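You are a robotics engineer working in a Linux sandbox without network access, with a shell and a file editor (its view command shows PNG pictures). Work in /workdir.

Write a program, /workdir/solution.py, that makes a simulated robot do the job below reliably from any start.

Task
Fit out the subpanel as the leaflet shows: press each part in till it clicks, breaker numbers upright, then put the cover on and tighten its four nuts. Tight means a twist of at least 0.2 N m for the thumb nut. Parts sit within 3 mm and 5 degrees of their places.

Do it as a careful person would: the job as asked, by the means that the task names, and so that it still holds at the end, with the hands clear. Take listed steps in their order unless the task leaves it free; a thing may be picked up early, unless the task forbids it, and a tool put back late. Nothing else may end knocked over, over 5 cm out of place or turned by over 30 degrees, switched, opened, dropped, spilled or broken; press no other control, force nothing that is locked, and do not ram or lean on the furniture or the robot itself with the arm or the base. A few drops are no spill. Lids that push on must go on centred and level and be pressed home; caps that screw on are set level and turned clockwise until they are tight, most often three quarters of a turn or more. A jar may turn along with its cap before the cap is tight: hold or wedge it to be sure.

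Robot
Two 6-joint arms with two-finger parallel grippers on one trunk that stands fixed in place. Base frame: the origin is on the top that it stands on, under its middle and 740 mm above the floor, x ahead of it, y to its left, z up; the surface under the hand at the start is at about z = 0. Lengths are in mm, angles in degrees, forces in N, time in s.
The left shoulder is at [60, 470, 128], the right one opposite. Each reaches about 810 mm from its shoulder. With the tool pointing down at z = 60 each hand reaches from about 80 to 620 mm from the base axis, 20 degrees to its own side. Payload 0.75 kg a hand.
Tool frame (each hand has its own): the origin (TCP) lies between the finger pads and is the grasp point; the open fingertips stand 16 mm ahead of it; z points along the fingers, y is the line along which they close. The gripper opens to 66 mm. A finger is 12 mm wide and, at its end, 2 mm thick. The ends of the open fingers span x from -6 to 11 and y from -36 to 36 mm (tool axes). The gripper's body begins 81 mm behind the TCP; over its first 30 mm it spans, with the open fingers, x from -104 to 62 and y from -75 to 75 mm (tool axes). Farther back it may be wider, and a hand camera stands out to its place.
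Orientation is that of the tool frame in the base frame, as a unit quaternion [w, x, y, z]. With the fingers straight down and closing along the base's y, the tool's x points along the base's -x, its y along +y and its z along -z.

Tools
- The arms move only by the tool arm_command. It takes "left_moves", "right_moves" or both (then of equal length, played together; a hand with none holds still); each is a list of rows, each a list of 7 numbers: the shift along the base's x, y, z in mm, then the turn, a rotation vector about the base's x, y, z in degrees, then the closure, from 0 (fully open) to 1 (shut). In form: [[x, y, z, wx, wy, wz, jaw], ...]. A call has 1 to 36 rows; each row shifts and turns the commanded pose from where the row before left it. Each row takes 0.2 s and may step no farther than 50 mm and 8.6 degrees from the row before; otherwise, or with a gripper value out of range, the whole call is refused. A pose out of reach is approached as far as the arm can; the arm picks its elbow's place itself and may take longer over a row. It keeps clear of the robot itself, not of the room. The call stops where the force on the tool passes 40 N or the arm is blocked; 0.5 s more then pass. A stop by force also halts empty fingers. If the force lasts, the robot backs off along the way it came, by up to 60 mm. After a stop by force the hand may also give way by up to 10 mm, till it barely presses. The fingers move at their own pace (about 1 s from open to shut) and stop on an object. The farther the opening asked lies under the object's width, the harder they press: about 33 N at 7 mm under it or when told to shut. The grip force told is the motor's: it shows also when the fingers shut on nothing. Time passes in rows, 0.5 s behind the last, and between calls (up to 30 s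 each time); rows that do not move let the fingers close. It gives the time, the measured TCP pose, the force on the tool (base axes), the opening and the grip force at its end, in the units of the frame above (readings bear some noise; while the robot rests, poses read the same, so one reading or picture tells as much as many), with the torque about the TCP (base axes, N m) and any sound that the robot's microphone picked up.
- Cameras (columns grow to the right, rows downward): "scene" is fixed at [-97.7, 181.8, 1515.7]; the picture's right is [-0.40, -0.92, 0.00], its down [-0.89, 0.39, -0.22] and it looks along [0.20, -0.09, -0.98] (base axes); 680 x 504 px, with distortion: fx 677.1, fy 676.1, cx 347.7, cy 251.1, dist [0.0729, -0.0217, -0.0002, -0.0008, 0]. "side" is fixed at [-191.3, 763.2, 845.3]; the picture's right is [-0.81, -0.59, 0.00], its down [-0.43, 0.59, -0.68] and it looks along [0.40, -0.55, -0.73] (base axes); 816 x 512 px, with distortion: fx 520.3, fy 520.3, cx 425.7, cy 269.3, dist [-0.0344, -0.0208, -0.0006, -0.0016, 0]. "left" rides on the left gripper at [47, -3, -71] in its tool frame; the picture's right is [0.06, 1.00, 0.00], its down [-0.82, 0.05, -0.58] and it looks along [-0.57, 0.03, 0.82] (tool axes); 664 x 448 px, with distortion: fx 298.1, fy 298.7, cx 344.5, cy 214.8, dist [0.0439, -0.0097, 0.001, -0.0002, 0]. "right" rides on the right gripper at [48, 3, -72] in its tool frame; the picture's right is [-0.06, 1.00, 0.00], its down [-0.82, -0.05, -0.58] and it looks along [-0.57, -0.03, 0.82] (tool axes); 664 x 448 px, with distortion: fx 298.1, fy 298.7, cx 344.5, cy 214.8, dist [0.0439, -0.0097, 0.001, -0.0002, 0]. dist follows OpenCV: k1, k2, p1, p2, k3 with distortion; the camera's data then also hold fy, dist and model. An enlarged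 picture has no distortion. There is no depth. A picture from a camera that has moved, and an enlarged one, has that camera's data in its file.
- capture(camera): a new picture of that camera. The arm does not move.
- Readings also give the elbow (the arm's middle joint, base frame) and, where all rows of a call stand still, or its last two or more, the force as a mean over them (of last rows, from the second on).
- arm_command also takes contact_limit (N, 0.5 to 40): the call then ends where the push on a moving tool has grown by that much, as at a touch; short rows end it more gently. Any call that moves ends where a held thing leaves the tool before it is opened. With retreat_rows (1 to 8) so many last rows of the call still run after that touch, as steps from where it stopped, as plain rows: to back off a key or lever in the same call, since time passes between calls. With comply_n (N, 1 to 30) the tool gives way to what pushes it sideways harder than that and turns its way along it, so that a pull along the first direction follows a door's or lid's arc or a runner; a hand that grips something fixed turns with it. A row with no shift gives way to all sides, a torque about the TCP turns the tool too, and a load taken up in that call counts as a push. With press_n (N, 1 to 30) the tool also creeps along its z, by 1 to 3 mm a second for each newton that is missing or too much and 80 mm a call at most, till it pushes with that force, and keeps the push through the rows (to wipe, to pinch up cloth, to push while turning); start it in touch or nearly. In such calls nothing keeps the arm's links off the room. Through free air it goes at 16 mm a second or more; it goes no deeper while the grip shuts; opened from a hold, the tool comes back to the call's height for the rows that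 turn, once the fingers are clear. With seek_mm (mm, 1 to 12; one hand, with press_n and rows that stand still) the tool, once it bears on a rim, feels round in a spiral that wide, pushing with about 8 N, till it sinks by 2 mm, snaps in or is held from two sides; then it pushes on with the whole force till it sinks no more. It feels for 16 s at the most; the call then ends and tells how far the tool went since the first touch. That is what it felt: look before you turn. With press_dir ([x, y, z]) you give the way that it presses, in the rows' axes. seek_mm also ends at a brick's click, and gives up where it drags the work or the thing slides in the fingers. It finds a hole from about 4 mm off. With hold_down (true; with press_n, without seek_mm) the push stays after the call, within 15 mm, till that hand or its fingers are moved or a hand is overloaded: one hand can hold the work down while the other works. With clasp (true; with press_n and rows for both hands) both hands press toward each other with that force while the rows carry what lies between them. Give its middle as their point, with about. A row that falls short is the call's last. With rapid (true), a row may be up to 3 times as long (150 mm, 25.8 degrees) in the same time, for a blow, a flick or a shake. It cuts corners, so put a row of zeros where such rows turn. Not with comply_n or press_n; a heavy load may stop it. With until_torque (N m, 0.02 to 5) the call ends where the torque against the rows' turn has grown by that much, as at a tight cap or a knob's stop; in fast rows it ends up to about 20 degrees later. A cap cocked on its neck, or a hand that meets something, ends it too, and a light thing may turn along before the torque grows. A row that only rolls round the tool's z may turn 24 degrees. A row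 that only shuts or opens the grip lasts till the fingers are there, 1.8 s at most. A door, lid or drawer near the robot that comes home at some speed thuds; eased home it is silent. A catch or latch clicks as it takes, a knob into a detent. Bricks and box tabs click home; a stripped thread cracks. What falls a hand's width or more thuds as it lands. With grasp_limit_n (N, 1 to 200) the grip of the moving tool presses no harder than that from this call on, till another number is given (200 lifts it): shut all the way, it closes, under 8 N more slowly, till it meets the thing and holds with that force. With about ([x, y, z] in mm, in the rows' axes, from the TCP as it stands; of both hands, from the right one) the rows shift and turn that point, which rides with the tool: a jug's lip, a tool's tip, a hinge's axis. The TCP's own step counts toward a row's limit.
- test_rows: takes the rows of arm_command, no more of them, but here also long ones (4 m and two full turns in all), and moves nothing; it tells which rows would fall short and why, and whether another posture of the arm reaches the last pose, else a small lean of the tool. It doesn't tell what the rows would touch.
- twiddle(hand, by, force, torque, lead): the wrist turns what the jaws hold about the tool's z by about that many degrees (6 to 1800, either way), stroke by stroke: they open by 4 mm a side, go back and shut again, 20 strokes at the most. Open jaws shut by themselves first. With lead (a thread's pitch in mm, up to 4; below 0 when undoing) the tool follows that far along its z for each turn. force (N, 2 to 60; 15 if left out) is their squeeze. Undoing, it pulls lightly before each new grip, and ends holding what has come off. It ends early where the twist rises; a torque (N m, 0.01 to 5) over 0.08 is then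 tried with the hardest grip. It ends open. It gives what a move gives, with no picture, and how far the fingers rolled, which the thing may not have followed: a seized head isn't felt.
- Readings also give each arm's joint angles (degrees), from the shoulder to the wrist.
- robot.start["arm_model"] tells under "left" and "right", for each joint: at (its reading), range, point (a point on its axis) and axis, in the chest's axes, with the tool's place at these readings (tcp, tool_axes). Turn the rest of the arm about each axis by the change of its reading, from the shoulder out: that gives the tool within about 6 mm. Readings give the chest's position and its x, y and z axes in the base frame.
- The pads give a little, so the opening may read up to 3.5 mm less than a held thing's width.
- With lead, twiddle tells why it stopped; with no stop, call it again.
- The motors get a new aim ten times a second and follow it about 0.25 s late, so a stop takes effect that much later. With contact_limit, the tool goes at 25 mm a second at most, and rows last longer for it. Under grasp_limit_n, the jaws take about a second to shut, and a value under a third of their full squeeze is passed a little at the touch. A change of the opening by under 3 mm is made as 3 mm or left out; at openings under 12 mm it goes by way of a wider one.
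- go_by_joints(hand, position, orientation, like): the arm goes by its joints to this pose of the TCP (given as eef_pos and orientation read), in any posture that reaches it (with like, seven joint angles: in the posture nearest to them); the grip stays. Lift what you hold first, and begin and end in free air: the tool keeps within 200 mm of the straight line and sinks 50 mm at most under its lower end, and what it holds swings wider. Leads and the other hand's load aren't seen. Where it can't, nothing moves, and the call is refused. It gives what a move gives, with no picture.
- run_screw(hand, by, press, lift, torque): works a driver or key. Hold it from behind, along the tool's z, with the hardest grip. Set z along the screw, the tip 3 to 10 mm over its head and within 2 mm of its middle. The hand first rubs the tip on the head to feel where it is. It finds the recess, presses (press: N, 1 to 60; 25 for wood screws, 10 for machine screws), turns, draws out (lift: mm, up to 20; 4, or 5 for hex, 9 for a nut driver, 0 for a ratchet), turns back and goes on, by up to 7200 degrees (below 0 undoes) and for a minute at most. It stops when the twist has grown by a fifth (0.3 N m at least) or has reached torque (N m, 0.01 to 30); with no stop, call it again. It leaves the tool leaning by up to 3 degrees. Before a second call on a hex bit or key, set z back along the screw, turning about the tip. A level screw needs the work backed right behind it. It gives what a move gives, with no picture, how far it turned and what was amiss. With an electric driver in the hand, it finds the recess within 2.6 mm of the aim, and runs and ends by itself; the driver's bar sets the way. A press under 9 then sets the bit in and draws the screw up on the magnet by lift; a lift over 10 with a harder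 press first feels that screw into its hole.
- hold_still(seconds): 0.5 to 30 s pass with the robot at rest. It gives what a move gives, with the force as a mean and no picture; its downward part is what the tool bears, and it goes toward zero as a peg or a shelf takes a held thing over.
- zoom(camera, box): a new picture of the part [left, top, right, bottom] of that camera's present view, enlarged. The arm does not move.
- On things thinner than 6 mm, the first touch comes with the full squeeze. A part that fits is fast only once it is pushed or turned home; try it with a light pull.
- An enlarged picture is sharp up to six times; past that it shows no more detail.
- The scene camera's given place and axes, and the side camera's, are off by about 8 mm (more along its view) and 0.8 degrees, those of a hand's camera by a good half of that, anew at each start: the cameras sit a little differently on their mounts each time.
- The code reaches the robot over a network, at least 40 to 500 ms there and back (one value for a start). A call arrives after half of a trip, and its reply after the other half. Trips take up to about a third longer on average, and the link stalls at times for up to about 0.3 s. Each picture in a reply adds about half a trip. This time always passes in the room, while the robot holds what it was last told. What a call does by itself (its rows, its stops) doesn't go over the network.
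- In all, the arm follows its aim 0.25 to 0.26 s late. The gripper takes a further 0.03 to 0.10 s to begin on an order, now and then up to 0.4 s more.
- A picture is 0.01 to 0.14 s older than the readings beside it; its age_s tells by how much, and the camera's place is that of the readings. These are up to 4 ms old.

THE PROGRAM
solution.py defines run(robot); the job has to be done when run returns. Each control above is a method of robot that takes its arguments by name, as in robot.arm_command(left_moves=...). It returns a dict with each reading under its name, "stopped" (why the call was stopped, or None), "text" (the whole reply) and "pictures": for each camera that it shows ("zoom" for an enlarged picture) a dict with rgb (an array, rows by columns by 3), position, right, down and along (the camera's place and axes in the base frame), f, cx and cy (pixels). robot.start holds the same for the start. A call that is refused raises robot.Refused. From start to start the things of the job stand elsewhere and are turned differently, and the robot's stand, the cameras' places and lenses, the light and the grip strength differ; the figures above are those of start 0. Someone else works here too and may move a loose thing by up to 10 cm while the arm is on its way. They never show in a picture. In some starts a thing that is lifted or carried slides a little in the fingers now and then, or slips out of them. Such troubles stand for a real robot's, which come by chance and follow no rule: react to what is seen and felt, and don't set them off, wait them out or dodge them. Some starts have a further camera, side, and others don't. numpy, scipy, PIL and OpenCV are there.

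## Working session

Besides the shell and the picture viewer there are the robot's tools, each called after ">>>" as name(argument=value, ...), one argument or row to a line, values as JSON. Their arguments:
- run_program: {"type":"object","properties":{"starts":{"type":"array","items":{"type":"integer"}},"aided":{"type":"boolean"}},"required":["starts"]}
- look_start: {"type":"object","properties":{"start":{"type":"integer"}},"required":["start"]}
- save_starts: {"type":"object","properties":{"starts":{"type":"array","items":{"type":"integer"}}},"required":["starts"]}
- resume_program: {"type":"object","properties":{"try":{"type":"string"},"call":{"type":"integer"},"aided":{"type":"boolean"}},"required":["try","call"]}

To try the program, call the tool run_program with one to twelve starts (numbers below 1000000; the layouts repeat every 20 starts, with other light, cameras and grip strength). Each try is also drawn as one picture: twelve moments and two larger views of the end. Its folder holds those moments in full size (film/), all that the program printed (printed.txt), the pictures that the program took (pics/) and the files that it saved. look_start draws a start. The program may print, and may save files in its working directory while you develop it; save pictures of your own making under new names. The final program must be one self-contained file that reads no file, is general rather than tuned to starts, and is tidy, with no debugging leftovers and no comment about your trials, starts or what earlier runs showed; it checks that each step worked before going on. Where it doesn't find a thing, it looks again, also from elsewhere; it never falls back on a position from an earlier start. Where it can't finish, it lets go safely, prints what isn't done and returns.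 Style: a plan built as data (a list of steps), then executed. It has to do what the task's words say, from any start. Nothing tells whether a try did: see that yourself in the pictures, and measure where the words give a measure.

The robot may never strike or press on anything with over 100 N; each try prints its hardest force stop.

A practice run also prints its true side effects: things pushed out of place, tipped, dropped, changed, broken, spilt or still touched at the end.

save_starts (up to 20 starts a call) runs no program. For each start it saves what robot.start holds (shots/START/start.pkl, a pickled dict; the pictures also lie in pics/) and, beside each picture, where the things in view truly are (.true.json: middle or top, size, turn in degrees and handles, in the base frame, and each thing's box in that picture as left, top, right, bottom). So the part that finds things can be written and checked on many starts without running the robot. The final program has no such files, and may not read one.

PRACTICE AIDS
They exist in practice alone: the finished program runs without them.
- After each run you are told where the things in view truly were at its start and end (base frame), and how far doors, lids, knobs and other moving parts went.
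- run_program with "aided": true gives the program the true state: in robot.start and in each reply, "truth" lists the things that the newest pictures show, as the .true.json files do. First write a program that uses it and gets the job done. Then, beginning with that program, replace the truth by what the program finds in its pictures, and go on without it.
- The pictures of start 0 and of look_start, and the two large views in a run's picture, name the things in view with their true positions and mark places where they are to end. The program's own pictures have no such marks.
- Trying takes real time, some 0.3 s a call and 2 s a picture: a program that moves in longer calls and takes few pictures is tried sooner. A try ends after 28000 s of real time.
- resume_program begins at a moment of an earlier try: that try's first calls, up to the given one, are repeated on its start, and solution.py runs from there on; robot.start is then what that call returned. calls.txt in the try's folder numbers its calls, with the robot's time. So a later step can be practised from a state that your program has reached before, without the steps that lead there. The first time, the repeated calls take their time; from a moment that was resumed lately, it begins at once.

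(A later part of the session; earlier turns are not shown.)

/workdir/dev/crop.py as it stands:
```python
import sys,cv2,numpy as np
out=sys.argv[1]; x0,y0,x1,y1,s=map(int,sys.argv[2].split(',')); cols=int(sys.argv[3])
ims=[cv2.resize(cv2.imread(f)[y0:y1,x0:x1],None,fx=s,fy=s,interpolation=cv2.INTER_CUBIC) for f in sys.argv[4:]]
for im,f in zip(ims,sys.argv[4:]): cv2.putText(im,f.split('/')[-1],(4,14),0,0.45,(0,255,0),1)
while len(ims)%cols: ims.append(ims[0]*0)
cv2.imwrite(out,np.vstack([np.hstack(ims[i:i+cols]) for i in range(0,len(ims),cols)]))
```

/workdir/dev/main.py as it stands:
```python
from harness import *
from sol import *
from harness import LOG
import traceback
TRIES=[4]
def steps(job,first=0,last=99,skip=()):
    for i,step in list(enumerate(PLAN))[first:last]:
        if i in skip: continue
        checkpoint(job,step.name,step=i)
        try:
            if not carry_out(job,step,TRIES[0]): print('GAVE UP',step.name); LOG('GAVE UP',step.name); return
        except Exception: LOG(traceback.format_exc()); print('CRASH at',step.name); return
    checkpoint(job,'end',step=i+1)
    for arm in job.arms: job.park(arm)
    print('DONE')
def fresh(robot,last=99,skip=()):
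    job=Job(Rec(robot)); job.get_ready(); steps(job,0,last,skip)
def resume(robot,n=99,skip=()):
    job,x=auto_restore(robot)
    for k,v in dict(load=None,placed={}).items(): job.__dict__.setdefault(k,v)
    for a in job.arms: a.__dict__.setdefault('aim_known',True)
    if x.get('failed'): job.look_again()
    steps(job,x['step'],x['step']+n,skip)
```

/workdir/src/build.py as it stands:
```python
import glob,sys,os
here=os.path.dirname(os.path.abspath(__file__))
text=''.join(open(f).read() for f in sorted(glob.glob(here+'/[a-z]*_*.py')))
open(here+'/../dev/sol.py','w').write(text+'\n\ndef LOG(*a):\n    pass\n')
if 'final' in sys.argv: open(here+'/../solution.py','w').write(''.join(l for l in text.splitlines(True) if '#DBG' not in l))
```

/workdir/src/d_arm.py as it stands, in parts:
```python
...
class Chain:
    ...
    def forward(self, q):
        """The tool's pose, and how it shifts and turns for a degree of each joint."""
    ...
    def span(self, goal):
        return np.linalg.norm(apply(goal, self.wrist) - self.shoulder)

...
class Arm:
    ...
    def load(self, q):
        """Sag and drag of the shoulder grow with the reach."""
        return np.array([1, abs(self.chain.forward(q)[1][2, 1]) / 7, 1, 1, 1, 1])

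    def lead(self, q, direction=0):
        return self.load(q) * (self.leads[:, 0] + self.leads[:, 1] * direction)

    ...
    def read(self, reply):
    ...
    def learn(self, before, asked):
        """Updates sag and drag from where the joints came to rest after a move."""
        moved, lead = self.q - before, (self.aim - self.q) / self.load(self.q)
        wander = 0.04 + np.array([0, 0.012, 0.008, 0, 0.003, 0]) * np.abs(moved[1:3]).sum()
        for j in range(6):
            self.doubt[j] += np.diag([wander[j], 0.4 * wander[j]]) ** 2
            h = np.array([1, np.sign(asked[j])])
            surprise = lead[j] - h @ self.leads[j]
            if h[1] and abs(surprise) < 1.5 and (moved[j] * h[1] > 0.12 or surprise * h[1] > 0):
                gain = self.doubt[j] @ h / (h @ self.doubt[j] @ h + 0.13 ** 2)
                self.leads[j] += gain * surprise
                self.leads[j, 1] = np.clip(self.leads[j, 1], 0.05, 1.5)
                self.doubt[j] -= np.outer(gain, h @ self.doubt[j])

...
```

```bash
cd /workdir && python - <<'EOF'
p='src/d_arm.py'; s=open(p).read()
a=s.index('        moved, lead = self.q - before'); b=s.index('        wander = ')
s=s[:a]+'''        moved, lead, (T, J) = self.q - before, self.aim - self.q, self.chain.forward(self.q)
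        if self.chain.span(T) > 565:  # nearly stretched, the elbow may lag with hardly any effect on the tool
            idle = np.linalg.svd(J * np.array([[1], [1], [1], [5], [5], [5]]))[2][-1]
            lead -= idle / idle[2] * (lead - self.lead(self.q, np.sign(asked)))[2]
        lead /= self.load(self.q)
'''+s[b:]
s=s.replace('''            surprise = lead[j] - h @ self.leads[j]
            if h[1] and abs(surprise) < 1.5 and (moved[j] * h[1] > 0.12 or surprise * h[1] > 0):
                gain = self.doubt[j] @ h / (h @ self.doubt[j] @ h + 0.13 ** 2)
''','''            surprise, variance = lead[j] - h @ self.leads[j], h @ self.doubt[j] @ h + 0.13 ** 2
            if h[1] and surprise ** 2 < 2 + 9 * variance and (moved[j] * h[1] > 0.12 or surprise * h[1] > 0):
                gain = self.doubt[j] @ h / variance
''')
open(p,'w').write(s)
EOF
python src/build.py; cat > solution.py <<'EOF'
import sys; sys.path.insert(0,'/workdir/dev')
import main
def run(robot):
    main.TRIES[0]=3
    main.fresh(robot)
EOF
```

```text
(no output)
```

>>> run_program(
  starts=[0,1,2,3,4,5,6,7,8,9],
)

```text
start 0: the program ran to its end; ended at 1617 s after 786 calls; force stops 0; side effects: none; picture: runs/025_start0/film.png
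truly, at the start (base frame, mm): panel cover middle [297.0, 490.0, 13.0], turned -90.0 degrees; cable bushing middle [503.0, -80.0, 11.0], turned -121.0 degrees; cable bushing middle [361.0, -99.0, 11.0], turned -86.0 degrees; cable bushing middle [444.0, -204.0, 11.0], turned -82.0 degrees; neutral bar middle [180.0, -375.0, 13.0], turned 20.0 degrees; ground bar middle [294.0, -378.0, 13.0], turned -28.0 degrees; lug cover middle [497.0, -261.0, 12.0], turned -84.0 degrees; lug cover middle [439.0, -294.0, 12.0], turned -85.0 degrees; double breaker middle [318.0, -277.0, 35.0], turned -88.0 degrees; red breaker middle [94.0, -226.0, 35.0], turned -56.0 degrees; blue breaker middle [331.0, -182.0, 35.0], turned -100.0 degrees; yellow breaker middle [154.0, -110.0, 35.0], turned -84.0 degrees; red breaker middle [209.0, -271.0, 35.0], turned -71.0 degrees; red breaker middle [195.0, -182.0, 35.0], turned -119.0 degrees; blue breaker middle [282.0, -114.0, 35.0], turned -90.0 degrees; thumb nut middle [459.0, 332.0, 8.0], turned -85.0 degrees
truly, at the end (base frame, mm): panel cover middle [289.0, 101.0, 81.0], turned -90.0 degrees; cable bushing middle [208.0, 175.0, 16.0], turned 147.0 degrees; cable bushing middle [208.0, 100.0, 16.0], turned 68.0 degrees; neutral bar middle [366.0, 186.0, 27.0], turned 90.0 degrees; ground bar middle [366.0, 14.0, 27.0], turned 90.0 degrees; lug cover middle [366.0, 79.0, 26.0], turned -54.0 degrees; lug cover middle [366.0, 121.0, 26.0], turned 50.0 degrees; double breaker middle [285.0, 179.0, 55.0], turned -89.0 degrees; red breaker middle [285.0, 61.0, 55.0], turned -90.0 degrees; blue breaker middle [285.0, 8.0, 55.0], turned -89.0 degrees; yellow breaker middle [285.0, 87.0, 55.0], turned -89.0 degrees; red breaker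 middle [285.0, 34.0, 55.0], turned -89.0 degrees; red breaker middle [285.0, 140.0, 55.0], turned -89.0 degrees; blue breaker middle [285.0, 114.0, 56.0], turned -89.0 degrees; thumb nut middle [186.0, 234.0, 78.0], turned -137.0 degrees; thumb nut middle [186.0, -34.0, 78.0], turned -176.0 degrees
DONE

start 1: the program ran to its end; ended at 507 s after 271 calls; force stops 0; side effects: none; picture: runs/025_start1/film.png
truly, at the start (base frame, mm): panel cover middle [262.0, 230.0, 13.0], turned -113.0 degrees; cable bushing middle [505.0, -328.0, 11.0], turned -85.0 degrees; cable bushing middle [508.0, -384.0, 11.0], turned -105.0 degrees; cable bushing middle [506.0, -480.0, 11.0], turned -95.0 degrees; neutral bar middle [254.0, -615.0, 13.0], turned -35.0 degrees; ground bar middle [346.0, -613.0, 13.0], turned -23.0 degrees; lug cover middle [554.0, -539.0, 12.0], turned -82.0 degrees; lug cover middle [554.0, -597.0, 12.0], turned -119.0 degrees; double breaker middle [360.0, -515.0, 35.0], turned -101.0 degrees; red breaker middle [231.0, -538.0, 35.0], turned -85.0 degrees; blue breaker middle [384.0, -428.0, 35.0], turned -97.0 degrees; yellow breaker middle [195.0, -364.0, 35.0], turned -80.0 degrees; red breaker middle [232.0, -465.0, 35.0], turned -81.0 degrees; red breaker middle [275.0, -416.0, 35.0], turned -91.0 degrees; blue breaker middle [346.0, -366.0, 35.0], turned -87.0 degrees; thumb nut middle [521.0, 18.0, 8.0], turned -65.0 degrees
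truly, at the end (base frame, mm): panel cover middle [262.0, 230.0, 13.0], turned -113.0 degrees; cable bushing middle [258.0, -225.0, 16.0], turned -83.0 degrees; cable bushing middle [258.0, -150.0, 16.0], turned -154.0 degrees; cable bushing middle [258.0, -75.0, 16.0], turned -96.0 degrees; neutral bar middle [416.0, -64.0, 27.0], turned 91.0 degrees; ground bar middle [416.0, -236.0, 27.0], turned 90.0 degrees; lug cover middle [416.0, -129.0, 26.0], turned -52.0 degrees; lug cover middle [416.0, -171.0, 26.0], turned -109.0 degrees; double breaker middle [266.0, -106.0, 56.0], turned -103.0 degrees; red breaker middle [231.0, -538.0, 35.0], turned -85.0 degrees; blue breaker middle [384.0, -428.0, 35.0], turned -97.0 degrees; yellow breaker middle [195.0, -364.0, 35.0], turned -80.0 degrees; red breaker middle [232.0, -465.0, 35.0], turned -81.0 degrees; red breaker middle [275.0, -416.0, 35.0], turned -91.0 degrees; blue breaker middle [346.0, -366.0, 35.0], turned -87.0 degrees; thumb nut middle [521.0, 18.0, 8.0], turned -65.0 degrees
lug cover 1: the fingers missed the lug cover
main breaker in slots 1 and 2: the right hand lost what it held
main breaker in slots 1 and 2: no double breaker in sight
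main breaker in slots 1 and 2: no double breaker in sight
GAVE UP main breaker in slots 1 and 2

start 2: the program ran to its end; ended at 1454 s after 770 calls; force stops 0; side effects: none; picture: runs/025_start2/film.png
truly, at the start (base frame, mm): panel cover middle [315.0, 423.0, 13.0], turned -99.0 degrees; cable bushing middle [529.0, -115.0, 11.0], turned -126.0 degrees; cable bushing middle [516.0, -184.0, 11.0], turned -110.0 degrees; cable bushing middle [454.0, -179.0, 11.0], turned -58.0 degrees; neutral bar middle [281.0, -434.0, 13.0], turned -25.0 degrees; ground bar middle [362.0, -395.0, 13.0], turned 8.0 degrees; lug cover middle [574.0, -268.0, 12.0], turned -94.0 degrees; lug cover middle [588.0, -331.0, 12.0], turned -118.0 degrees; double breaker middle [376.0, -311.0, 35.0], turned -75.0 degrees; red breaker middle [207.0, -336.0, 35.0], turned -84.0 degrees; blue breaker middle [371.0, -212.0, 35.0], turned -94.0 degrees; yellow breaker middle [169.0, -140.0, 35.0], turned -88.0 degrees; red breaker middle [176.0, -288.0, 35.0], turned -94.0 degrees; red breaker middle [179.0, -201.0, 35.0], turned -111.0 degrees; blue breaker middle [328.0, -164.0, 35.0], turned -96.0 degrees; thumb nut middle [539.0, 234.0, 8.0], turned -110.0 degrees
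truly, at the end (base frame, mm): panel cover middle [339.0, 51.0, 81.0], turned -90.0 degrees; cable bushing middle [258.0, 125.0, 16.0], turned 12.0 degrees; cable bushing middle [258.0, 50.0, 16.0], turned -88.0 degrees; neutral bar middle [416.0, 136.0, 27.0], turned 90.0 degrees; ground bar middle [416.0, -36.0, 27.0], turned 90.0 degrees; lug cover middle [416.0, 29.0, 26.0], turned -60.0 degrees; lug cover middle [416.0, 71.0, 26.0], turned 166.0 degrees; double breaker middle [335.0, 129.0, 55.0], turned -90.0 degrees; red breaker middle [335.0, -16.0, 55.0], turned -90.0 degrees; blue breaker middle [335.0, -42.0, 55.0], turned -90.0 degrees; yellow breaker middle [335.0, 37.0, 55.0], turned -90.0 degrees; red breaker middle [335.0, 11.0, 55.0], turned -90.0 degrees; red breaker middle [335.0, 90.0, 55.0], turned -90.0 degrees; blue breaker middle [335.0, 63.0, 55.0], turned -89.0 degrees; thumb nut middle [236.0, -84.0, 78.0], turned 159.0 degrees; thumb nut middle [236.0, 184.0, 78.0], turned 179.0 degrees
bushing 3: the fingers missed the bushing
DONE

start 3: the program ran to its end; ended at 346 s after 162 calls; force stops 0; side effects: none; picture: runs/025_start3/film.png
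truly, at the start (base frame, mm): panel cover middle [326.0, 487.0, 13.0], turned -96.0 degrees; cable bushing middle [533.0, -53.0, 11.0], turned -86.0 degrees; cable bushing middle [523.0, -178.0, 11.0], turned -107.0 degrees; cable bushing middle [465.0, -191.0, 11.0], turned -81.0 degrees; neutral bar middle [349.0, -390.0, 13.0], turned -35.0 degrees; ground bar middle [278.0, -312.0, 13.0], turned 8.0 degrees; lug cover middle [593.0, -239.0, 12.0], turned -59.0 degrees; lug cover middle [561.0, -293.0, 12.0], turned -111.0 degrees; double breaker middle [379.0, -252.0, 35.0], turned -104.0 degrees; red breaker middle [129.0, -241.0, 35.0], turned -96.0 degrees; blue breaker middle [385.0, -173.0, 35.0], turned -84.0 degrees; yellow breaker middle [136.0, 0.0, 35.0], turned -88.0 degrees; red breaker middle [271.0, -91.0, 35.0], turned -91.0 degrees; red breaker middle [261.0, -176.0, 35.0], turned -75.0 degrees; blue breaker middle [377.0, -113.0, 35.0], turned -86.0 degrees; thumb nut middle [542.0, 311.0, 8.0], turned -90.0 degrees
truly, at the end (base frame, mm): panel cover middle [326.0, 487.0, 13.0], turned -96.0 degrees; cable bushing middle [322.0, 59.0, 31.0], turned -132.0 degrees; cable bushing middle [258.0, 175.0, 16.0], turned -2.0 degrees; cable bushing middle [258.0, 100.0, 16.0], turned -158.0 degrees; neutral bar middle [349.0, -390.0, 13.0], turned -35.0 degrees; ground bar middle [278.0, -312.0, 13.0], turned 8.0 degrees; lug cover middle [593.0, -239.0, 12.0], turned -59.0 degrees; lug cover middle [561.0, -293.0, 12.0], turned -111.0 degrees; double breaker middle [379.0, -252.0, 35.0], turned -104.0 degrees; red breaker middle [129.0, -241.0, 35.0], turned -96.0 degrees; blue breaker middle [385.0, -173.0, 35.0], turned -84.0 degrees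; yellow breaker middle [136.0, 0.0, 35.0], turned -88.0 degrees; red breaker middle [271.0, -91.0, 35.0], turned -91.0 degrees; red breaker middle [261.0, -176.0, 35.0], turned -75.0 degrees; blue breaker middle [377.0, -113.0, 35.0], turned -86.0 degrees; thumb nut middle [542.0, 311.0, 8.0], turned -90.0 degrees
bushing 3: the right hand lost what it held
bushing 3: no bushing in sight
bushing 3: no bushing in sight
GAVE UP bushing 3

start 4: the program ran to its end; ended at 253 s after 109 calls; force stops 0; side effects: none; picture: runs/025_start4/film.png
truly, at the start (base frame, mm): panel cover middle [283.0, 459.0, 13.0], turned -92.0 degrees; cable bushing middle [411.0, -95.0, 11.0], turned -90.0 degrees; cable bushing middle [344.0, -210.0, 11.0], turned -91.0 degrees; cable bushing middle [408.0, -149.0, 11.0], turned -71.0 degrees; neutral bar middle [190.0, -320.0, 13.0], turned 19.0 degrees; ground bar middle [274.0, -382.0, 13.0], turned 10.0 degrees; lug cover middle [433.0, -309.0, 12.0], turned -68.0 degrees; lug cover middle [483.0, -354.0, 12.0], turned -78.0 degrees; double breaker middle [312.0, -275.0, 35.0], turned -88.0 degrees; red breaker middle [112.0, -163.0, 35.0], turned -62.0 degrees; blue breaker middle [325.0, -157.0, 35.0], turned -100.0 degrees; yellow breaker middle [213.0, -117.0, 35.0], turned -94.0 degrees; red breaker middle [203.0, -265.0, 35.0], turned -92.0 degrees; red breaker middle [214.0, -211.0, 35.0], turned -82.0 degrees; blue breaker middle [310.0, -101.0, 35.0], turned -80.0 degrees; thumb nut middle [526.0, 320.0, 8.0], turned -58.0 degrees
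truly, at the end (base frame, mm): panel cover middle [283.0, 459.0, 13.0], turned -92.0 degrees; cable bushing middle [411.0, -95.0, 11.0], turned -90.0 degrees; cable bushing middle [344.0, -210.0, 11.0], turned -91.0 degrees; cable bushing middle [408.0, -149.0, 11.0], turned -71.0 degrees; neutral bar middle [190.0, -320.0, 13.0], turned 19.0 degrees; ground bar middle [274.0, -382.0, 13.0], turned 10.0 degrees; lug cover middle [433.0, -309.0, 12.0], turned -68.0 degrees; lug cover middle [483.0, -354.0, 12.0], turned -78.0 degrees; double breaker middle [312.0, -275.0, 35.0], turned -88.0 degrees; red breaker middle [112.0, -163.0, 35.0], turned -62.0 degrees; blue breaker middle [325.0, -157.0, 35.0], turned -100.0 degrees; yellow breaker middle [213.0, -117.0, 35.0], turned -94.0 degrees; red breaker middle [203.0, -265.0, 35.0], turned -92.0 degrees; red breaker middle [214.0, -211.0, 35.0], turned -82.0 degrees; blue breaker middle [310.0, -101.0, 35.0], turned -80.0 degrees; thumb nut middle [526.0, 320.0, 8.0], turned -58.0 degrees
bushing 1: the bushing is not where it was
bushing 1: the bushing is not where it was
bushing 1: the bushing is not where it was
GAVE UP bushing 1

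start 5: the program ran to its end; ended at 478 s after 231 calls; force stops 0; side effects: none; picture: runs/025_start5/film.png
truly, at the start (base frame, mm): panel cover middle [304.0, 477.0, 13.0], turned -85.0 degrees; cable bushing middle [467.0, -95.0, 11.0], turned -76.0 degrees; cable bushing middle [474.0, -149.0, 11.0], turned -74.0 degrees; cable bushing middle [480.0, -242.0, 11.0], turned -108.0 degrees; neutral bar middle [187.0, -340.0, 13.0], turned 29.0 degrees; ground bar middle [292.0, -381.0, 13.0], turned -18.0 degrees; lug cover middle [402.0, -326.0, 12.0], turned -72.0 degrees; lug cover middle [542.0, -332.0, 12.0], turned -120.0 degrees; double breaker middle [368.0, -254.0, 35.0], turned -98.0 degrees; red breaker middle [230.0, -278.0, 35.0], turned -88.0 degrees; blue breaker middle [369.0, -162.0, 35.0], turned -75.0 degrees; yellow breaker middle [146.0, -20.0, 35.0], turned -100.0 degrees; red breaker middle [270.0, -221.0, 35.0], turned -86.0 degrees; red breaker middle [205.0, -82.0, 35.0], turned -110.0 degrees; blue breaker middle [334.0, -99.0, 35.0], turned -89.0 degrees; thumb nut middle [546.0, 315.0, 8.0], turned -70.0 degrees
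truly, at the end (base frame, mm): panel cover middle [304.0, 477.0, 13.0], turned -85.0 degrees; cable bushing middle [258.0, 175.0, 16.0], turned 26.0 degrees; cable bushing middle [258.0, 25.0, 16.0], turned -163.0 degrees; cable bushing middle [258.0, 100.0, 16.0], turned -3.0 degrees; neutral bar middle [416.0, 186.0, 27.0], turned -90.0 degrees; ground bar middle [416.0, 14.0, 27.0], turned -90.0 degrees; lug cover middle [402.0, -326.0, 12.0], turned -72.0 degrees; lug cover middle [97.0, 37.0, 12.0], turned 6.0 degrees; double breaker middle [368.0, -254.0, 35.0], turned -98.0 degrees; red breaker middle [230.0, -278.0, 35.0], turned -88.0 degrees; blue breaker middle [369.0, -162.0, 35.0], turned -75.0 degrees; yellow breaker middle [167.0, -19.0, 13.0], turned 134.0 degrees; red breaker middle [270.0, -221.0, 35.0], turned -86.0 degrees; red breaker middle [205.0, -82.0, 35.0], turned -110.0 degrees; blue breaker middle [334.0, -99.0, 35.0], turned -89.0 degrees; thumb nut middle [546.0, 315.0, 8.0], turned -70.0 degrees
ground bar: the fingers missed the ground bar
lug cover 1: the lug cover is not where it was
CRASH at lug cover 1

start 6: the program ran to its end; ended at 1026 s after 589 calls; force stops 0; side effects: none; picture: runs/025_start6/film.png
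truly, at the start (base frame, mm): panel cover middle [313.0, 403.0, 13.0], turned -86.0 degrees; cable bushing middle [462.0, -156.0, 11.0], turned -119.0 degrees; cable bushing middle [447.0, -219.0, 11.0], turned -84.0 degrees; cable bushing middle [447.0, -273.0, 11.0], turned -82.0 degrees; neutral bar middle [229.0, -289.0, 13.0], turned -6.0 degrees; ground bar middle [252.0, -360.0, 13.0], turned -22.0 degrees; lug cover middle [572.0, -354.0, 12.0], turned -66.0 degrees; lug cover middle [513.0, -337.0, 12.0], turned -117.0 degrees; double breaker middle [366.0, -295.0, 35.0], turned -105.0 degrees; red breaker middle [148.0, -338.0, 35.0], turned -80.0 degrees; blue breaker middle [373.0, -221.0, 35.0], turned -108.0 degrees; yellow breaker middle [254.0, -164.0, 35.0], turned -108.0 degrees; red breaker middle [147.0, -224.0, 35.0], turned -67.0 degrees; red breaker middle [249.0, -242.0, 35.0], turned -98.0 degrees; blue breaker middle [383.0, -167.0, 35.0], turned -92.0 degrees; thumb nut middle [493.0, 270.0, 8.0], turned -78.0 degrees
truly, at the end (base frame, mm): panel cover middle [339.0, 51.0, 81.0], turned -90.0 degrees; cable bushing middle [258.0, 125.0, 16.0], turned -115.0 degrees; cable bushing middle [258.0, -25.0, 16.0], turned -69.0 degrees; cable bushing middle [258.0, 50.0, 16.0], turned 128.0 degrees; neutral bar middle [416.0, 136.0, 27.0], turned 90.0 degrees; ground bar middle [416.0, -36.0, 27.0], turned 90.0 degrees; lug cover middle [416.0, 29.0, 26.0], turned -117.0 degrees; lug cover middle [416.0, 71.0, 26.0], turned 11.0 degrees; double breaker middle [335.0, 129.0, 55.0], turned -90.0 degrees; red breaker middle [335.0, -16.0, 55.0], turned -89.0 degrees; blue breaker middle [335.0, -42.0, 55.0], turned -89.0 degrees; yellow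 breaker middle [335.0, 37.0, 55.0], turned -91.0 degrees; red breaker middle [335.0, 10.0, 55.0], turned -90.0 degrees; red breaker middle [335.0, 90.0, 55.0], turned -90.0 degrees; blue breaker middle [335.0, 63.0, 55.0], turned -91.0 degrees; thumb nut middle [493.0, 270.0, 8.0], turned -78.0 degrees
thumb nut 2: the thumb nut is not where it was
thumb nut 2: the thumb nut is not where it was
thumb nut 2: the thumb nut is not where it was
GAVE UP thumb nut 2

start 7: the program ran to its end; ended at 534 s after 236 calls; force stops 0; side effects: none; picture: runs/025_start7/film.png
truly, at the start (base frame, mm): panel cover middle [298.0, 431.0, 13.0], turned -104.0 degrees; cable bushing middle [462.0, -160.0, 11.0], turned -93.0 degrees; cable bushing middle [490.0, -241.0, 11.0], turned -86.0 degrees; cable bushing middle [483.0, -296.0, 11.0], turned -75.0 degrees; neutral bar middle [209.0, -370.0, 13.0], turned 3.0 degrees; ground bar middle [358.0, -369.0, 13.0], turned -16.0 degrees; lug cover middle [466.0, -347.0, 12.0], turned -111.0 degrees; lug cover middle [552.0, -369.0, 12.0], turned -66.0 degrees; double breaker middle [361.0, -283.0, 35.0], turned -77.0 degrees; red breaker middle [251.0, -326.0, 35.0], turned -93.0 degrees; blue breaker middle [365.0, -218.0, 35.0], turned -90.0 degrees; yellow breaker middle [271.0, -159.0, 35.0], turned -106.0 degrees; red breaker middle [179.0, -268.0, 35.0], turned -92.0 degrees; red breaker middle [227.0, -216.0, 35.0], turned -97.0 degrees; blue breaker middle [381.0, -146.0, 35.0], turned -91.0 degrees; thumb nut middle [521.0, 225.0, 8.0], turned -107.0 degrees
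truly, at the end (base frame, mm): panel cover middle [298.0, 431.0, 13.0], turned -104.0 degrees; cable bushing middle [258.0, 50.0, 16.0], turned -114.0 degrees; cable bushing middle [258.0, -25.0, 16.0], turned -84.0 degrees; cable bushing middle [258.0, 125.0, 16.0], turned 58.0 degrees; neutral bar middle [116.0, -6.0, 13.0], turned 89.0 degrees; ground bar middle [358.0, -369.0, 13.0], turned -16.0 degrees; lug cover middle [466.0, -347.0, 12.0], turned -111.0 degrees; lug cover middle [552.0, -369.0, 12.0], turned -66.0 degrees; double breaker middle [361.0, -283.0, 35.0], turned -77.0 degrees; red breaker middle [251.0, -326.0, 35.0], turned -93.0 degrees; blue breaker middle [365.0, -218.0, 35.0], turned -90.0 degrees; yellow breaker middle [271.0, -159.0, 35.0], turned -106.0 degrees; red breaker middle [179.0, -268.0, 35.0], turned -92.0 degrees; red breaker middle [227.0, -216.0, 35.0], turned -97.0 degrees; blue breaker middle [381.0, -146.0, 35.0], turned -91.0 degrees; thumb nut middle [521.0, 225.0, 8.0], turned -107.0 degrees
bushing 2: the fingers missed the bushing
neutral bar: the neutral bar is not where it was
neutral bar: the neutral bar is not where it was
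neutral bar: the neutral bar is not where it was
GAVE UP neutral bar

start 8: the program ran to its end; ended at 1099 s after 602 calls; force stops 0; side effects: none; picture: runs/025_start8/film.png
truly, at the start (base frame, mm): panel cover middle [306.0, 429.0, 13.0], turned -95.0 degrees; cable bushing middle [469.0, -164.0, 11.0], turned -91.0 degrees; cable bushing middle [474.0, -214.0, 11.0], turned -96.0 degrees; cable bushing middle [501.0, -270.0, 11.0], turned -104.0 degrees; neutral bar middle [342.0, -428.0, 13.0], turned -7.0 degrees; ground bar middle [276.0, -387.0, 13.0], turned 5.0 degrees; lug cover middle [453.0, -351.0, 12.0], turned -115.0 degrees; lug cover middle [439.0, -414.0, 12.0], turned -57.0 degrees; double breaker middle [380.0, -333.0, 35.0], turned -87.0 degrees; red breaker middle [159.0, -259.0, 35.0], turned -116.0 degrees; blue breaker middle [362.0, -226.0, 35.0], turned -62.0 degrees; yellow breaker middle [256.0, -157.0, 35.0], turned -83.0 degrees; red breaker middle [259.0, -295.0, 35.0], turned -103.0 degrees; red breaker middle [256.0, -235.0, 35.0], turned -90.0 degrees; blue breaker middle [362.0, -144.0, 35.0], turned -87.0 degrees; thumb nut middle [535.0, 274.0, 8.0], turned -71.0 degrees
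truly, at the end (base frame, mm): panel cover middle [340.0, 50.0, 81.0], turned -90.0 degrees; cable bushing middle [258.0, 50.0, 16.0], turned -154.0 degrees; cable bushing middle [258.0, -25.0, 16.0], turned -116.0 degrees; cable bushing middle [258.0, 125.0, 16.0], turned 43.0 degrees; neutral bar middle [416.0, 136.0, 27.0], turned 90.0 degrees; ground bar middle [416.0, -36.0, 27.0], turned 90.0 degrees; lug cover middle [416.0, 29.0, 26.0], turned 95.0 degrees; lug cover middle [416.0, 71.0, 26.0], turned 90.0 degrees; double breaker middle [335.0, 129.0, 55.0], turned -90.0 degrees; red breaker middle [335.0, 90.0, 55.0], turned -89.0 degrees; blue breaker middle [335.0, 63.0, 55.0], turned -90.0 degrees; yellow breaker middle [335.0, 37.0, 55.0], turned -90.0 degrees; red breaker middle [335.0, 11.0, 55.0], turned -90.0 degrees; red breaker middle [335.0, -16.0, 55.0], turned -89.0 degrees; blue breaker middle [335.0, -42.0, 55.0], turned -90.0 degrees; thumb nut middle [535.0, 274.0, 8.0], turned -71.0 degrees
thumb nut 2: the thumb nut is not where it was
thumb nut 2: the thumb nut is not where it was
thumb nut 2: the thumb nut is not on its stud
GAVE UP thumb nut 2

start 9: the program ran to its end; ended at 1127 s after 555 calls; force stops 0; side effects: none; picture: runs/025_start9/film.png
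truly, at the start (base frame, mm): panel cover middle [296.0, 418.0, 13.0], turned -89.0 degrees; cable bushing middle [518.0, -169.0, 11.0], turned -63.0 degrees; cable bushing middle [460.0, -221.0, 11.0], turned -74.0 degrees; cable bushing middle [518.0, -258.0, 11.0], turned -87.0 degrees; neutral bar middle [224.0, -422.0, 13.0], turned -21.0 degrees; ground bar middle [396.0, -430.0, 13.0], turned -5.0 degrees; lug cover middle [442.0, -275.0, 12.0], turned -126.0 degrees; lug cover middle [473.0, -349.0, 12.0], turned -108.0 degrees; double breaker middle [359.0, -313.0, 35.0], turned -79.0 degrees; red breaker middle [188.0, -326.0, 35.0], turned -93.0 degrees; blue breaker middle [367.0, -219.0, 35.0], turned -81.0 degrees; yellow breaker middle [147.0, -107.0, 35.0], turned -123.0 degrees; red breaker middle [146.0, -210.0, 35.0], turned -97.0 degrees; red breaker middle [269.0, -200.0, 35.0], turned -80.0 degrees; blue breaker middle [315.0, -143.0, 35.0], turned -91.0 degrees; thumb nut middle [474.0, 286.0, 8.0], turned -78.0 degrees
truly, at the end (base frame, mm): panel cover middle [340.0, 50.0, 81.0], turned -90.0 degrees; cable bushing middle [258.0, 125.0, 16.0], turned 56.0 degrees; cable bushing middle [258.0, 50.0, 16.0], turned -110.0 degrees; cable bushing middle [258.0, -25.0, 16.0], turned -114.0 degrees; neutral bar middle [416.0, 136.0, 27.0], turned 90.0 degrees; ground bar middle [416.0, -36.0, 27.0], turned 91.0 degrees; lug cover middle [416.0, 71.0, 26.0], turned -2.0 degrees; lug cover middle [416.0, 29.0, 26.0], turned 105.0 degrees; double breaker middle [335.0, 129.0, 55.0], turned -89.0 degrees; red breaker middle [335.0, 10.0, 55.0], turned -90.0 degrees; blue breaker middle [335.0, 63.0, 55.0], turned -90.0 degrees; yellow breaker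 middle [335.0, 37.0, 55.0], turned -89.0 degrees; red breaker middle [335.0, 90.0, 55.0], turned -90.0 degrees; red breaker middle [335.0, -16.0, 55.0], turned -90.0 degrees; blue breaker middle [335.0, -42.0, 55.0], turned -89.0 degrees; thumb nut middle [121.0, -6.0, 8.0], turned -127.0 degrees
thumb nut 2: the thumb nut is not where it was
thumb nut 2: the thumb nut is not where it was
thumb nut 2: the thumb nut is not where it was
GAVE UP thumb nut 2
```

```bash
cd /workdir; for d in runs/025_*; do echo == $d; grep "FAILED\|GAVE\|Error\|thud" $d/log.txt | cut -c1-170; tail -1 $d/log.txt | cut -c1-100; done
```

```text
== runs/025_start0
#784 checkpoint end
== runs/025_start1
#144 FAILED lug cover 1 the fingers missed the lug cover
#222 FAILED main breaker in slots 1 and 2 the right hand lost what it held
#241 FAILED main breaker in slots 1 and 2 no double breaker in sight
#256 FAILED main breaker in slots 1 and 2 no double breaker in sight
#271 GAVE UP main breaker in slots 1 and 2
#271 GAVE UP main breaker in slots 1 and 2
== runs/025_start2
#113 FAILED bushing 3 the fingers missed the bushing
#768 checkpoint end
== runs/025_start3
#113 FAILED bushing 3 the right hand lost what it held
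#132 FAILED bushing 3 no bushing in sight
#147 FAILED bushing 3 no bushing in sight
#162 GAVE UP bushing 3
#162 GAVE UP bushing 3
== runs/025_start4
#51 FAILED bushing 1 the bushing is not where it was
#71 FAILED bushing 1 the bushing is not where it was
#91 FAILED bushing 1 the bushing is not where it was
#109 GAVE UP bushing 1
#109 GAVE UP bushing 1
== runs/025_start5
#172 FAILED ground bar the fingers missed the ground bar
#224 FAILED lug cover 1 the lug cover is not where it was
    if not carry_out(job,step,TRIES[0]): print('GAVE UP',step.name); LOG('GAVE UP',step.name); return

== runs/025_start6
#517 FAILED thumb nut 2 the thumb nut is not where it was
#551 FAILED thumb nut 2 the thumb nut is not where it was
#571 FAILED thumb nut 2 the thumb nut is not where it was
#589 GAVE UP thumb nut 2
#589 GAVE UP thumb nut 2
== runs/025_start7
#110 FAILED bushing 2 the fingers missed the bushing
#164 FAILED neutral bar the neutral bar is not where it was
#184 FAILED neutral bar the neutral bar is not where it was
#218 FAILED neutral bar the neutral bar is not where it was
#236 GAVE UP neutral bar
#236 GAVE UP neutral bar
== runs/025_start8
#470 FAILED thumb nut 2 the thumb nut is not where it was
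#490 FAILED thumb nut 2 the thumb nut is not where it was
#584 FAILED thumb nut 2 the thumb nut is not on its stud
#602 GAVE UP thumb nut 2
#602 GAVE UP thumb nut 2
== runs/025_start9
#497 FAILED thumb nut 2 the thumb nut is not where it was
#517 FAILED thumb nut 2 the thumb nut is not where it was
#537 FAILED thumb nut 2 the thumb nut is not where it was
#555 GAVE UP thumb nut 2
#555 GAVE UP thumb nut 2
```

```bash
cd /workdir
for d in 1 2 4 5 6 7 8 9; do echo == $d; grep -v settle runs/025_start$d/log.txt | grep -B4 -m2 "FAILED" | grep -v "stock\|checkpoint" | cut -c1-170; done
```

```text
== 1
#139 route lug cover right True tilt 0.26 0.0 4.38 [ 552.95 -537.82 -101.83] [ 414.87 -126.54  -75.1 ]
#141 spot lug cover 0.76 0.98 [-0.93 -0.37 -0.06  0.03 -0.01 -3.71]
#144 gripped lug cover 0.0 [ 0.71 -1.95 -0.29 -0.08 -0.05  0.22]
#144 FAILED lug cover 1 the fingers missed the lug cover
--
#217 spot double breaker 0.72 0.96 [-0.14  1.3  -1.84  0.08  0.11 -0.12]
#220 gripped double breaker 43.7 [-0.44  1.05  0.6  -0.33  0.05 -0.47]
#221 standing 0.62 [ 0.67  0.8  -0.01 -0.   -0.01  0.64] [-0.33 -0.17 -1.74 -0.62  0.03 -0.47]
#222 >> arm_command stopped in row 24 (right hand): the held thing left the tool; the commanded pose is now the measured one ['stopped in row 24 (right hand): the held th
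#222 FAILED main breaker in slots 1 and 2 the right hand lost what it held
== 2
#105 route bushing right True tilt 0.26 2.57 5.46 [ 525.16 -115.23  -75.01] [254.46 -26.46 -89.79]
#107 spot bushing 0.96 0.91 [ 0.3  -0.33 -0.21 -0.01  0.02 -3.37]
#113 gripped bushing 0.0 [ 1.78 -1.62  3.24  0.09  0.94 -0.15]
#113 FAILED bushing 3 the fingers missed the bushing
== 4
#49 route bushing right False tilt 0.26 0.06 0.0 [404.12 -96.55 -14.59] [110.  -5.   0.]
#51 spot bushing 0.08 0.16 [-7.26  2.58  0.01 -0.   -0.    0.03]
#51 FAILED bushing 1 the bushing is not where it was
--
#69 route bushing right False tilt 0.26 0.06 0.0 [404.11 -96.56 -14.59] [110.  -5.   0.]
#71 spot bushing 0.07 0.16 [-7.3   0.86  0.01 -0.   -0.   -0.01]
#71 FAILED bushing 1 the bushing is not where it was
== 5
#165 route ground bar right True tilt 8.0 0.19 3.11 [ 293.27 -380.58 -108.65] [417.29  14.84  -0.04]
#168 spot ground bar 0.96 0.83 [ 0.13 -1.   -0.57 -0.02  0.05 -0.02]
#172 gripped ground bar 0.0 [ 1.04 -0.16  1.99  0.45  0.43 -0.13]
#172 FAILED ground bar the fingers missed the ground bar
--
#221 route lug cover left True tilt 0.26 0.0 4.38 [ 109.56    5.77 -179.68] [ 417.27  121.94 -105.04]
#222 >> arm_command None ["right hand out of reach, approached as far as the arm can: row 1 (row 1: the arm would meet the robot's body; short by 45.0 mm and 1.0 degrees)
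#223 >> arm_command None ['left hand out of reach, approached as far as the arm can: row 14 (row 14: the arm would meet the other arm; short by 41.0 mm and 5.0 degrees)']
#224 spot lug cover 0.03 0.23 [-4.46  0.07 -0.01 -0.   -0.   -0.  ]
#224 FAILED lug cover 1 the lug cover is not where it was
== 6
#509 hold thumb nut 0.63 0.35 [ 0.13 -0.13  0.11 -0.89 -0.01 -0.  ]
#511 put [126.07  -5.67   0.74  -0.04   0.15 179.84] [-0.1  1.1  8.1]
#514 route thumb nut right True tilt 0.26 0.75 2.21 [126.07  -5.67  -0.16] [447.49 -82.7  -44.76]
#517 spot thumb nut 0.34 0.65 [ 0.29 -0.48 -0.01 -0.    0.    0.76]
#517 FAILED thumb nut 2 the thumb nut is not where it was
--
#543 hold thumb nut 0.57 1.91 [ 0.09 -0.53  1.47 -1.78  0.17 -0.01]
#545 put [125.79 -10.54  13.82  -0.23   2.48 179.82] [-0.9  7.9 26.7]
#548 route thumb nut right True tilt 0.26 0.75 2.21 [125.79 -10.54  -0.16] [447.49 -82.7  -44.76]
#551 spot thumb nut 0.28 0.69 [ 0.2   4.65  0.07  0.    0.   -2.43]
#551 FAILED thumb nut 2 the thumb nut is not where it was
== 7
#102 route bushing right True tilt 0.26 0.0 2.6 [ 484.2  -239.79  -60.24] [251.65  50.18 -89.78]
#105 spot bushing 0.76 0.91 [ 0.59 -1.64  0.41  0.01  0.    4.82]
#110 gripped bushing 0.0 [ 0.57  0.    0.72  0.19 -0.02  0.06]
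#110 FAILED bushing 2 the fingers missed the bushing
--
#159 lower 8 [-0.84  0.71  2.01  0.14  0.12  0.07] [ 0.17  0.91 12.75]
#162 route neutral bar right False tilt 34.0 15.42 1.68 [ 594.27 -172.12 -167.03] [110.  -5. 180.]
#164 spot neutral bar 0.38 0.86 [ 0.62 -0.2   0.    0.    0.    0.16]
#164 FAILED neutral bar the neutral bar is not where it was
== 8
#462 hold thumb nut 0.67 2.0 [ 0.13 -1.17  1.05 -3.43  0.36 -0.  ]
#464 put [124.19  -4.93   1.68   0.24   0.39 179.82] [-1.3  2.2  9.1]
#467 route thumb nut right True tilt 0.26 0.75 2.05 [124.19  -4.93  -0.18] [446.71 -84.09 -45.19]
#470 spot thumb nut 0.4 0.6 [-0.5  -0.17  0.08 -0.02  0.   -1.81]
#470 FAILED thumb nut 2 the thumb nut is not where it was
#488 route thumb nut right True tilt 0.26 0.75 2.05 [123.83  -5.57  -2.52] [446.71 -84.09 -45.19]
#490 spot thumb nut 0.39 0.61 [-0.23  0.56  0.1  -0.02 -0.   -2.38]
#490 FAILED thumb nut 2 the thumb nut is not where it was
== 9
#489 hold thumb nut 0.58 0.72 [ 0.09 -0.34  0.15 -2.38 -0.25 -0.  ]
#491 put [ 125.21   -4.65    0.6    -0.04    0.09 -164.82] [-0.7  1.9 10.5]
#494 route thumb nut right True tilt 0.26 0.75 2.23 [125.21  -4.65 -14.82] [447.21 -82.42 -44.91]
#497 spot thumb nut 0.36 0.9 [-0.53  0.45  0.12  0.01  0.   -6.03]
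#497 FAILED thumb nut 2 the thumb nut is not where it was
#515 route thumb nut right True tilt 0.26 0.75 2.23 [124.56  -4.53 -11.11] [447.21 -82.42 -44.91]
#517 spot thumb nut 0.37 0.88 [-0.    0.35  0.13  0.01 -0.    4.16]
#517 FAILED thumb nut 2 the thumb nut is not where it was
```

```bash
cd /workdir && for x in "1 lug" "2 bushing" "5 ground" "7 bushing"; do set -- $x; echo == $x; grep "stock $2" runs/025_start$1/log.txt | sed 's/np.float64//g' | head -2 | cut -c1-200; done; grep "stock neutral" runs/025_start7/log.txt| sed 's/np.float64//g'; sed -n '/^#218/,$p' runs/025_start5/log.txt | cut -c1-420 | head -24; cat > dev/pic.py <<'EOF'
import sys,glob,re
def pic(d,n):
    """file of the picture taken at call n"""
    L=[l for l in open(d+'/calls.txt')]
    return L
EOF
head -5 runs/025_start6/calls.txt; grep -n "^517\b\|^ *517 " runs/025_start6/calls.txt; ls runs/025_start6/pics | tail -4
```

```text
== 1 lug
#49 stock lug cover [((0.81), [552.4, -594.9, 4.3]), ((0.77), [553.0, -537.8, 3.2])]
#162 stock lug cover [((0.83), [552.5, -594.8, 4.7]), ((0.77), [501.8, -579.8, -2.8])]
== 2 bushing
#49 stock bushing [((0.96), [512.3, -184.3, -0.0]), ((0.95), [525.2, -115.2, -0.0]), ((0.93), [450.4, -180.0, 0.3])]
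#131 stock bushing [((0.95), [503.9, -172.0, -0.0])]
== 5 ground
#49 stock ground bar [((0.73), [293.3, -380.6, 71.4])]
#190 stock ground bar [((0.69), [329.0, -315.5, 67.3])]
== 7 bushing
#49 stock bushing [((0.79), [455.9, -158.8, 1.3]), ((0.76), [484.2, -239.8, -0.2]), ((0.7), [478.0, -294.4, 1.8])]
#128 stock bushing [((0.79), [455.9, -158.8, 1.0]), ((0.77), [434.0, -261.8, -2.3])]
#49 stock neutral bar [((0.46), [594.3, -172.2, 13.0])]
#128 stock neutral bar [((0.46), [594.3, -172.1, 13.0])]
#182 stock neutral bar [((0.47), [594.3, -172.1, 13.0])]
#202 stock neutral bar [((0.45), [203.3, -370.0, 93.8])]
#236 stock neutral bar [((0.55), [109.6, -5.7, -0.3])]
#218 put [109.56   5.77  12.39   2.79  -0.2    0.32] [-0.6  5.4 18.6]
#219 >> arm_command None ["right hand out of reach, approached as far as the arm can: row 1 (row 1: the arm would meet the robot's body; short by 5.0 mm and 1.0 degrees)"]
#221 >> arm_command None ["right hand out of reach, approached as far as the arm can: row 1 (row 1: the arm would meet the robot's body; short by 11.0 mm and 3.0 degrees)"]
#221 route lug cover left True tilt 0.26 0.0 4.38 [ 109.56    5.77 -179.68] [ 417.27  121.94 -105.04]
#222 >> arm_command None ["right hand out of reach, approached as far as the arm can: row 1 (row 1: the arm would meet the robot's body; short by 45.0 mm and 1.0 degrees)"]
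#223 >> arm_command None ['left hand out of reach, approached as far as the arm can: row 14 (row 14: the arm would meet the other arm; short by 41.0 mm and 5.0 degrees)']
#224 spot lug cover 0.03 0.23 [-4.46  0.07 -0.01 -0.   -0.   -0.  ]
#224 FAILED lug cover 1 the lug cover is not where it was
#224 checkpoint failed
#225 >> arm_command None ['right hand out of reach, approached as far as the arm can: row 1 (row 1: the arm would meet the other arm; short by 7.0 mm and 1.0 degrees)']
#226 >> arm_command None ["right hand out of reach, approached as far as the arm can: row 1 (row 1: the arm would meet the robot's body; short by 9.0 mm and 1.0 degrees)"]
#227 >> arm_command None ["right hand out of reach, approached as far as the arm can: row 1 (row 1: the arm would meet the robot's body; short by 10.0 mm and 1.0 degrees)"]
#229 >> arm_command None ['right hand out of reach, approached as far as the arm can: row 1 (row 1: the arm would meet the other arm; short by 18.0 mm and 1.0 degrees)']
#230 >> arm_command None ['left hand out of reach, approached as far as the arm can: row 4 (row 4: joint 5 at its end (1 is at the shoulder); short by 4.0 mm and 0.0 degrees)']
#231 REFUSED arm_command row 7 steps farther than a row can; nothing moved
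#231 Traceback (most recent call last):
  File "/workdir/dev/sol.py", line 1476, in carry_out
    step.action(job, step)
    ~~~~~~~~~~~^^^^^^^^^^^
  File "/workdir/dev/sol.py", line 1293, in press_in
    load, seat = self.bring(step)
                 ~~~~~~~~~~^^^^^^
  File "/workdir/dev/sol.py", line 1242, in bring
    load, seat = self.fetch(step.kind, self.panel.pose @ step.seat)
1 0.9 s go_by_joints
2 3.7 s arm_command
3 7.1 s arm_command
4 8.0 s go_by_joints
5 10.6 s arm_command
517:517 915.8 s capture
636_zoom.json
636_zoom.png
637_zoom.json
637_zoom.png
```

```bash
cd /workdir && cat > dev/pic.py <<'EOF'
import glob,os
def pic(d,n):
    """File of the picture that call n took (pictures are numbered by capture)."""
    calls=[l.split() for l in open(d+'/calls.txt')]
    k=sum(1 for c in calls if c[0].isdigit() and int(c[0])<=n and c[3] in('capture','zoom'))
    fs=sorted([f for f in glob.glob(d+'/pics/*.png') if not os.path.basename(f).startswith('000_')],key=lambda f:int(os.path.basename(f).split('_')[0]))
    total=sum(1 for c in calls if c[0].isdigit() and c[3] in('capture','zoom'))
    return fs[k-1-total]
if __name__=='__main__':
    import sys
    print(*[pic('runs/'+a.split(':')[0],int(a.split(':')[1])) for a in sys.argv[1:]])
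EOF
python dev/crop.py /tmp/a.png 0,0,664,448,1 2 $(python dev/pic.py 025_start6:517 025_start8:470 025_start9:497 025_start7:164); sed -n '/^#208/,/^#218 put/p' runs/025_start5/log.txt | grep -v settle | cut -c1-250
```

```text
#208 checkpoint lug cover 1
#208 route lug cover right False tilt 0.26 0.0 0.0 [ 543.34 -332.15  -71.97] [110.  -5.   0.]
#210 spot lug cover 0.86 0.96 [ 0.64 -1.95 -0.22  0.04 -0.01  1.67]
#213 gripped lug cover 24.0 [ 0.58 -0.66  1.31 -0.02  0.38 -0.1 ]
#214 standing 0.83 [-0.13 -0.27 -0.    0.   -0.    0.  ] [ 0.11  0.67 -1.83  0.41 -0.22 -0.  ]
#216 hold lug cover 0.73 0.56 [-0.05 -0.19  0.51 -0.06 -0.03 -0.  ]
#218 put [109.56   5.77  12.39   2.79  -0.2    0.32] [-0.6  5.4 18.6]
```

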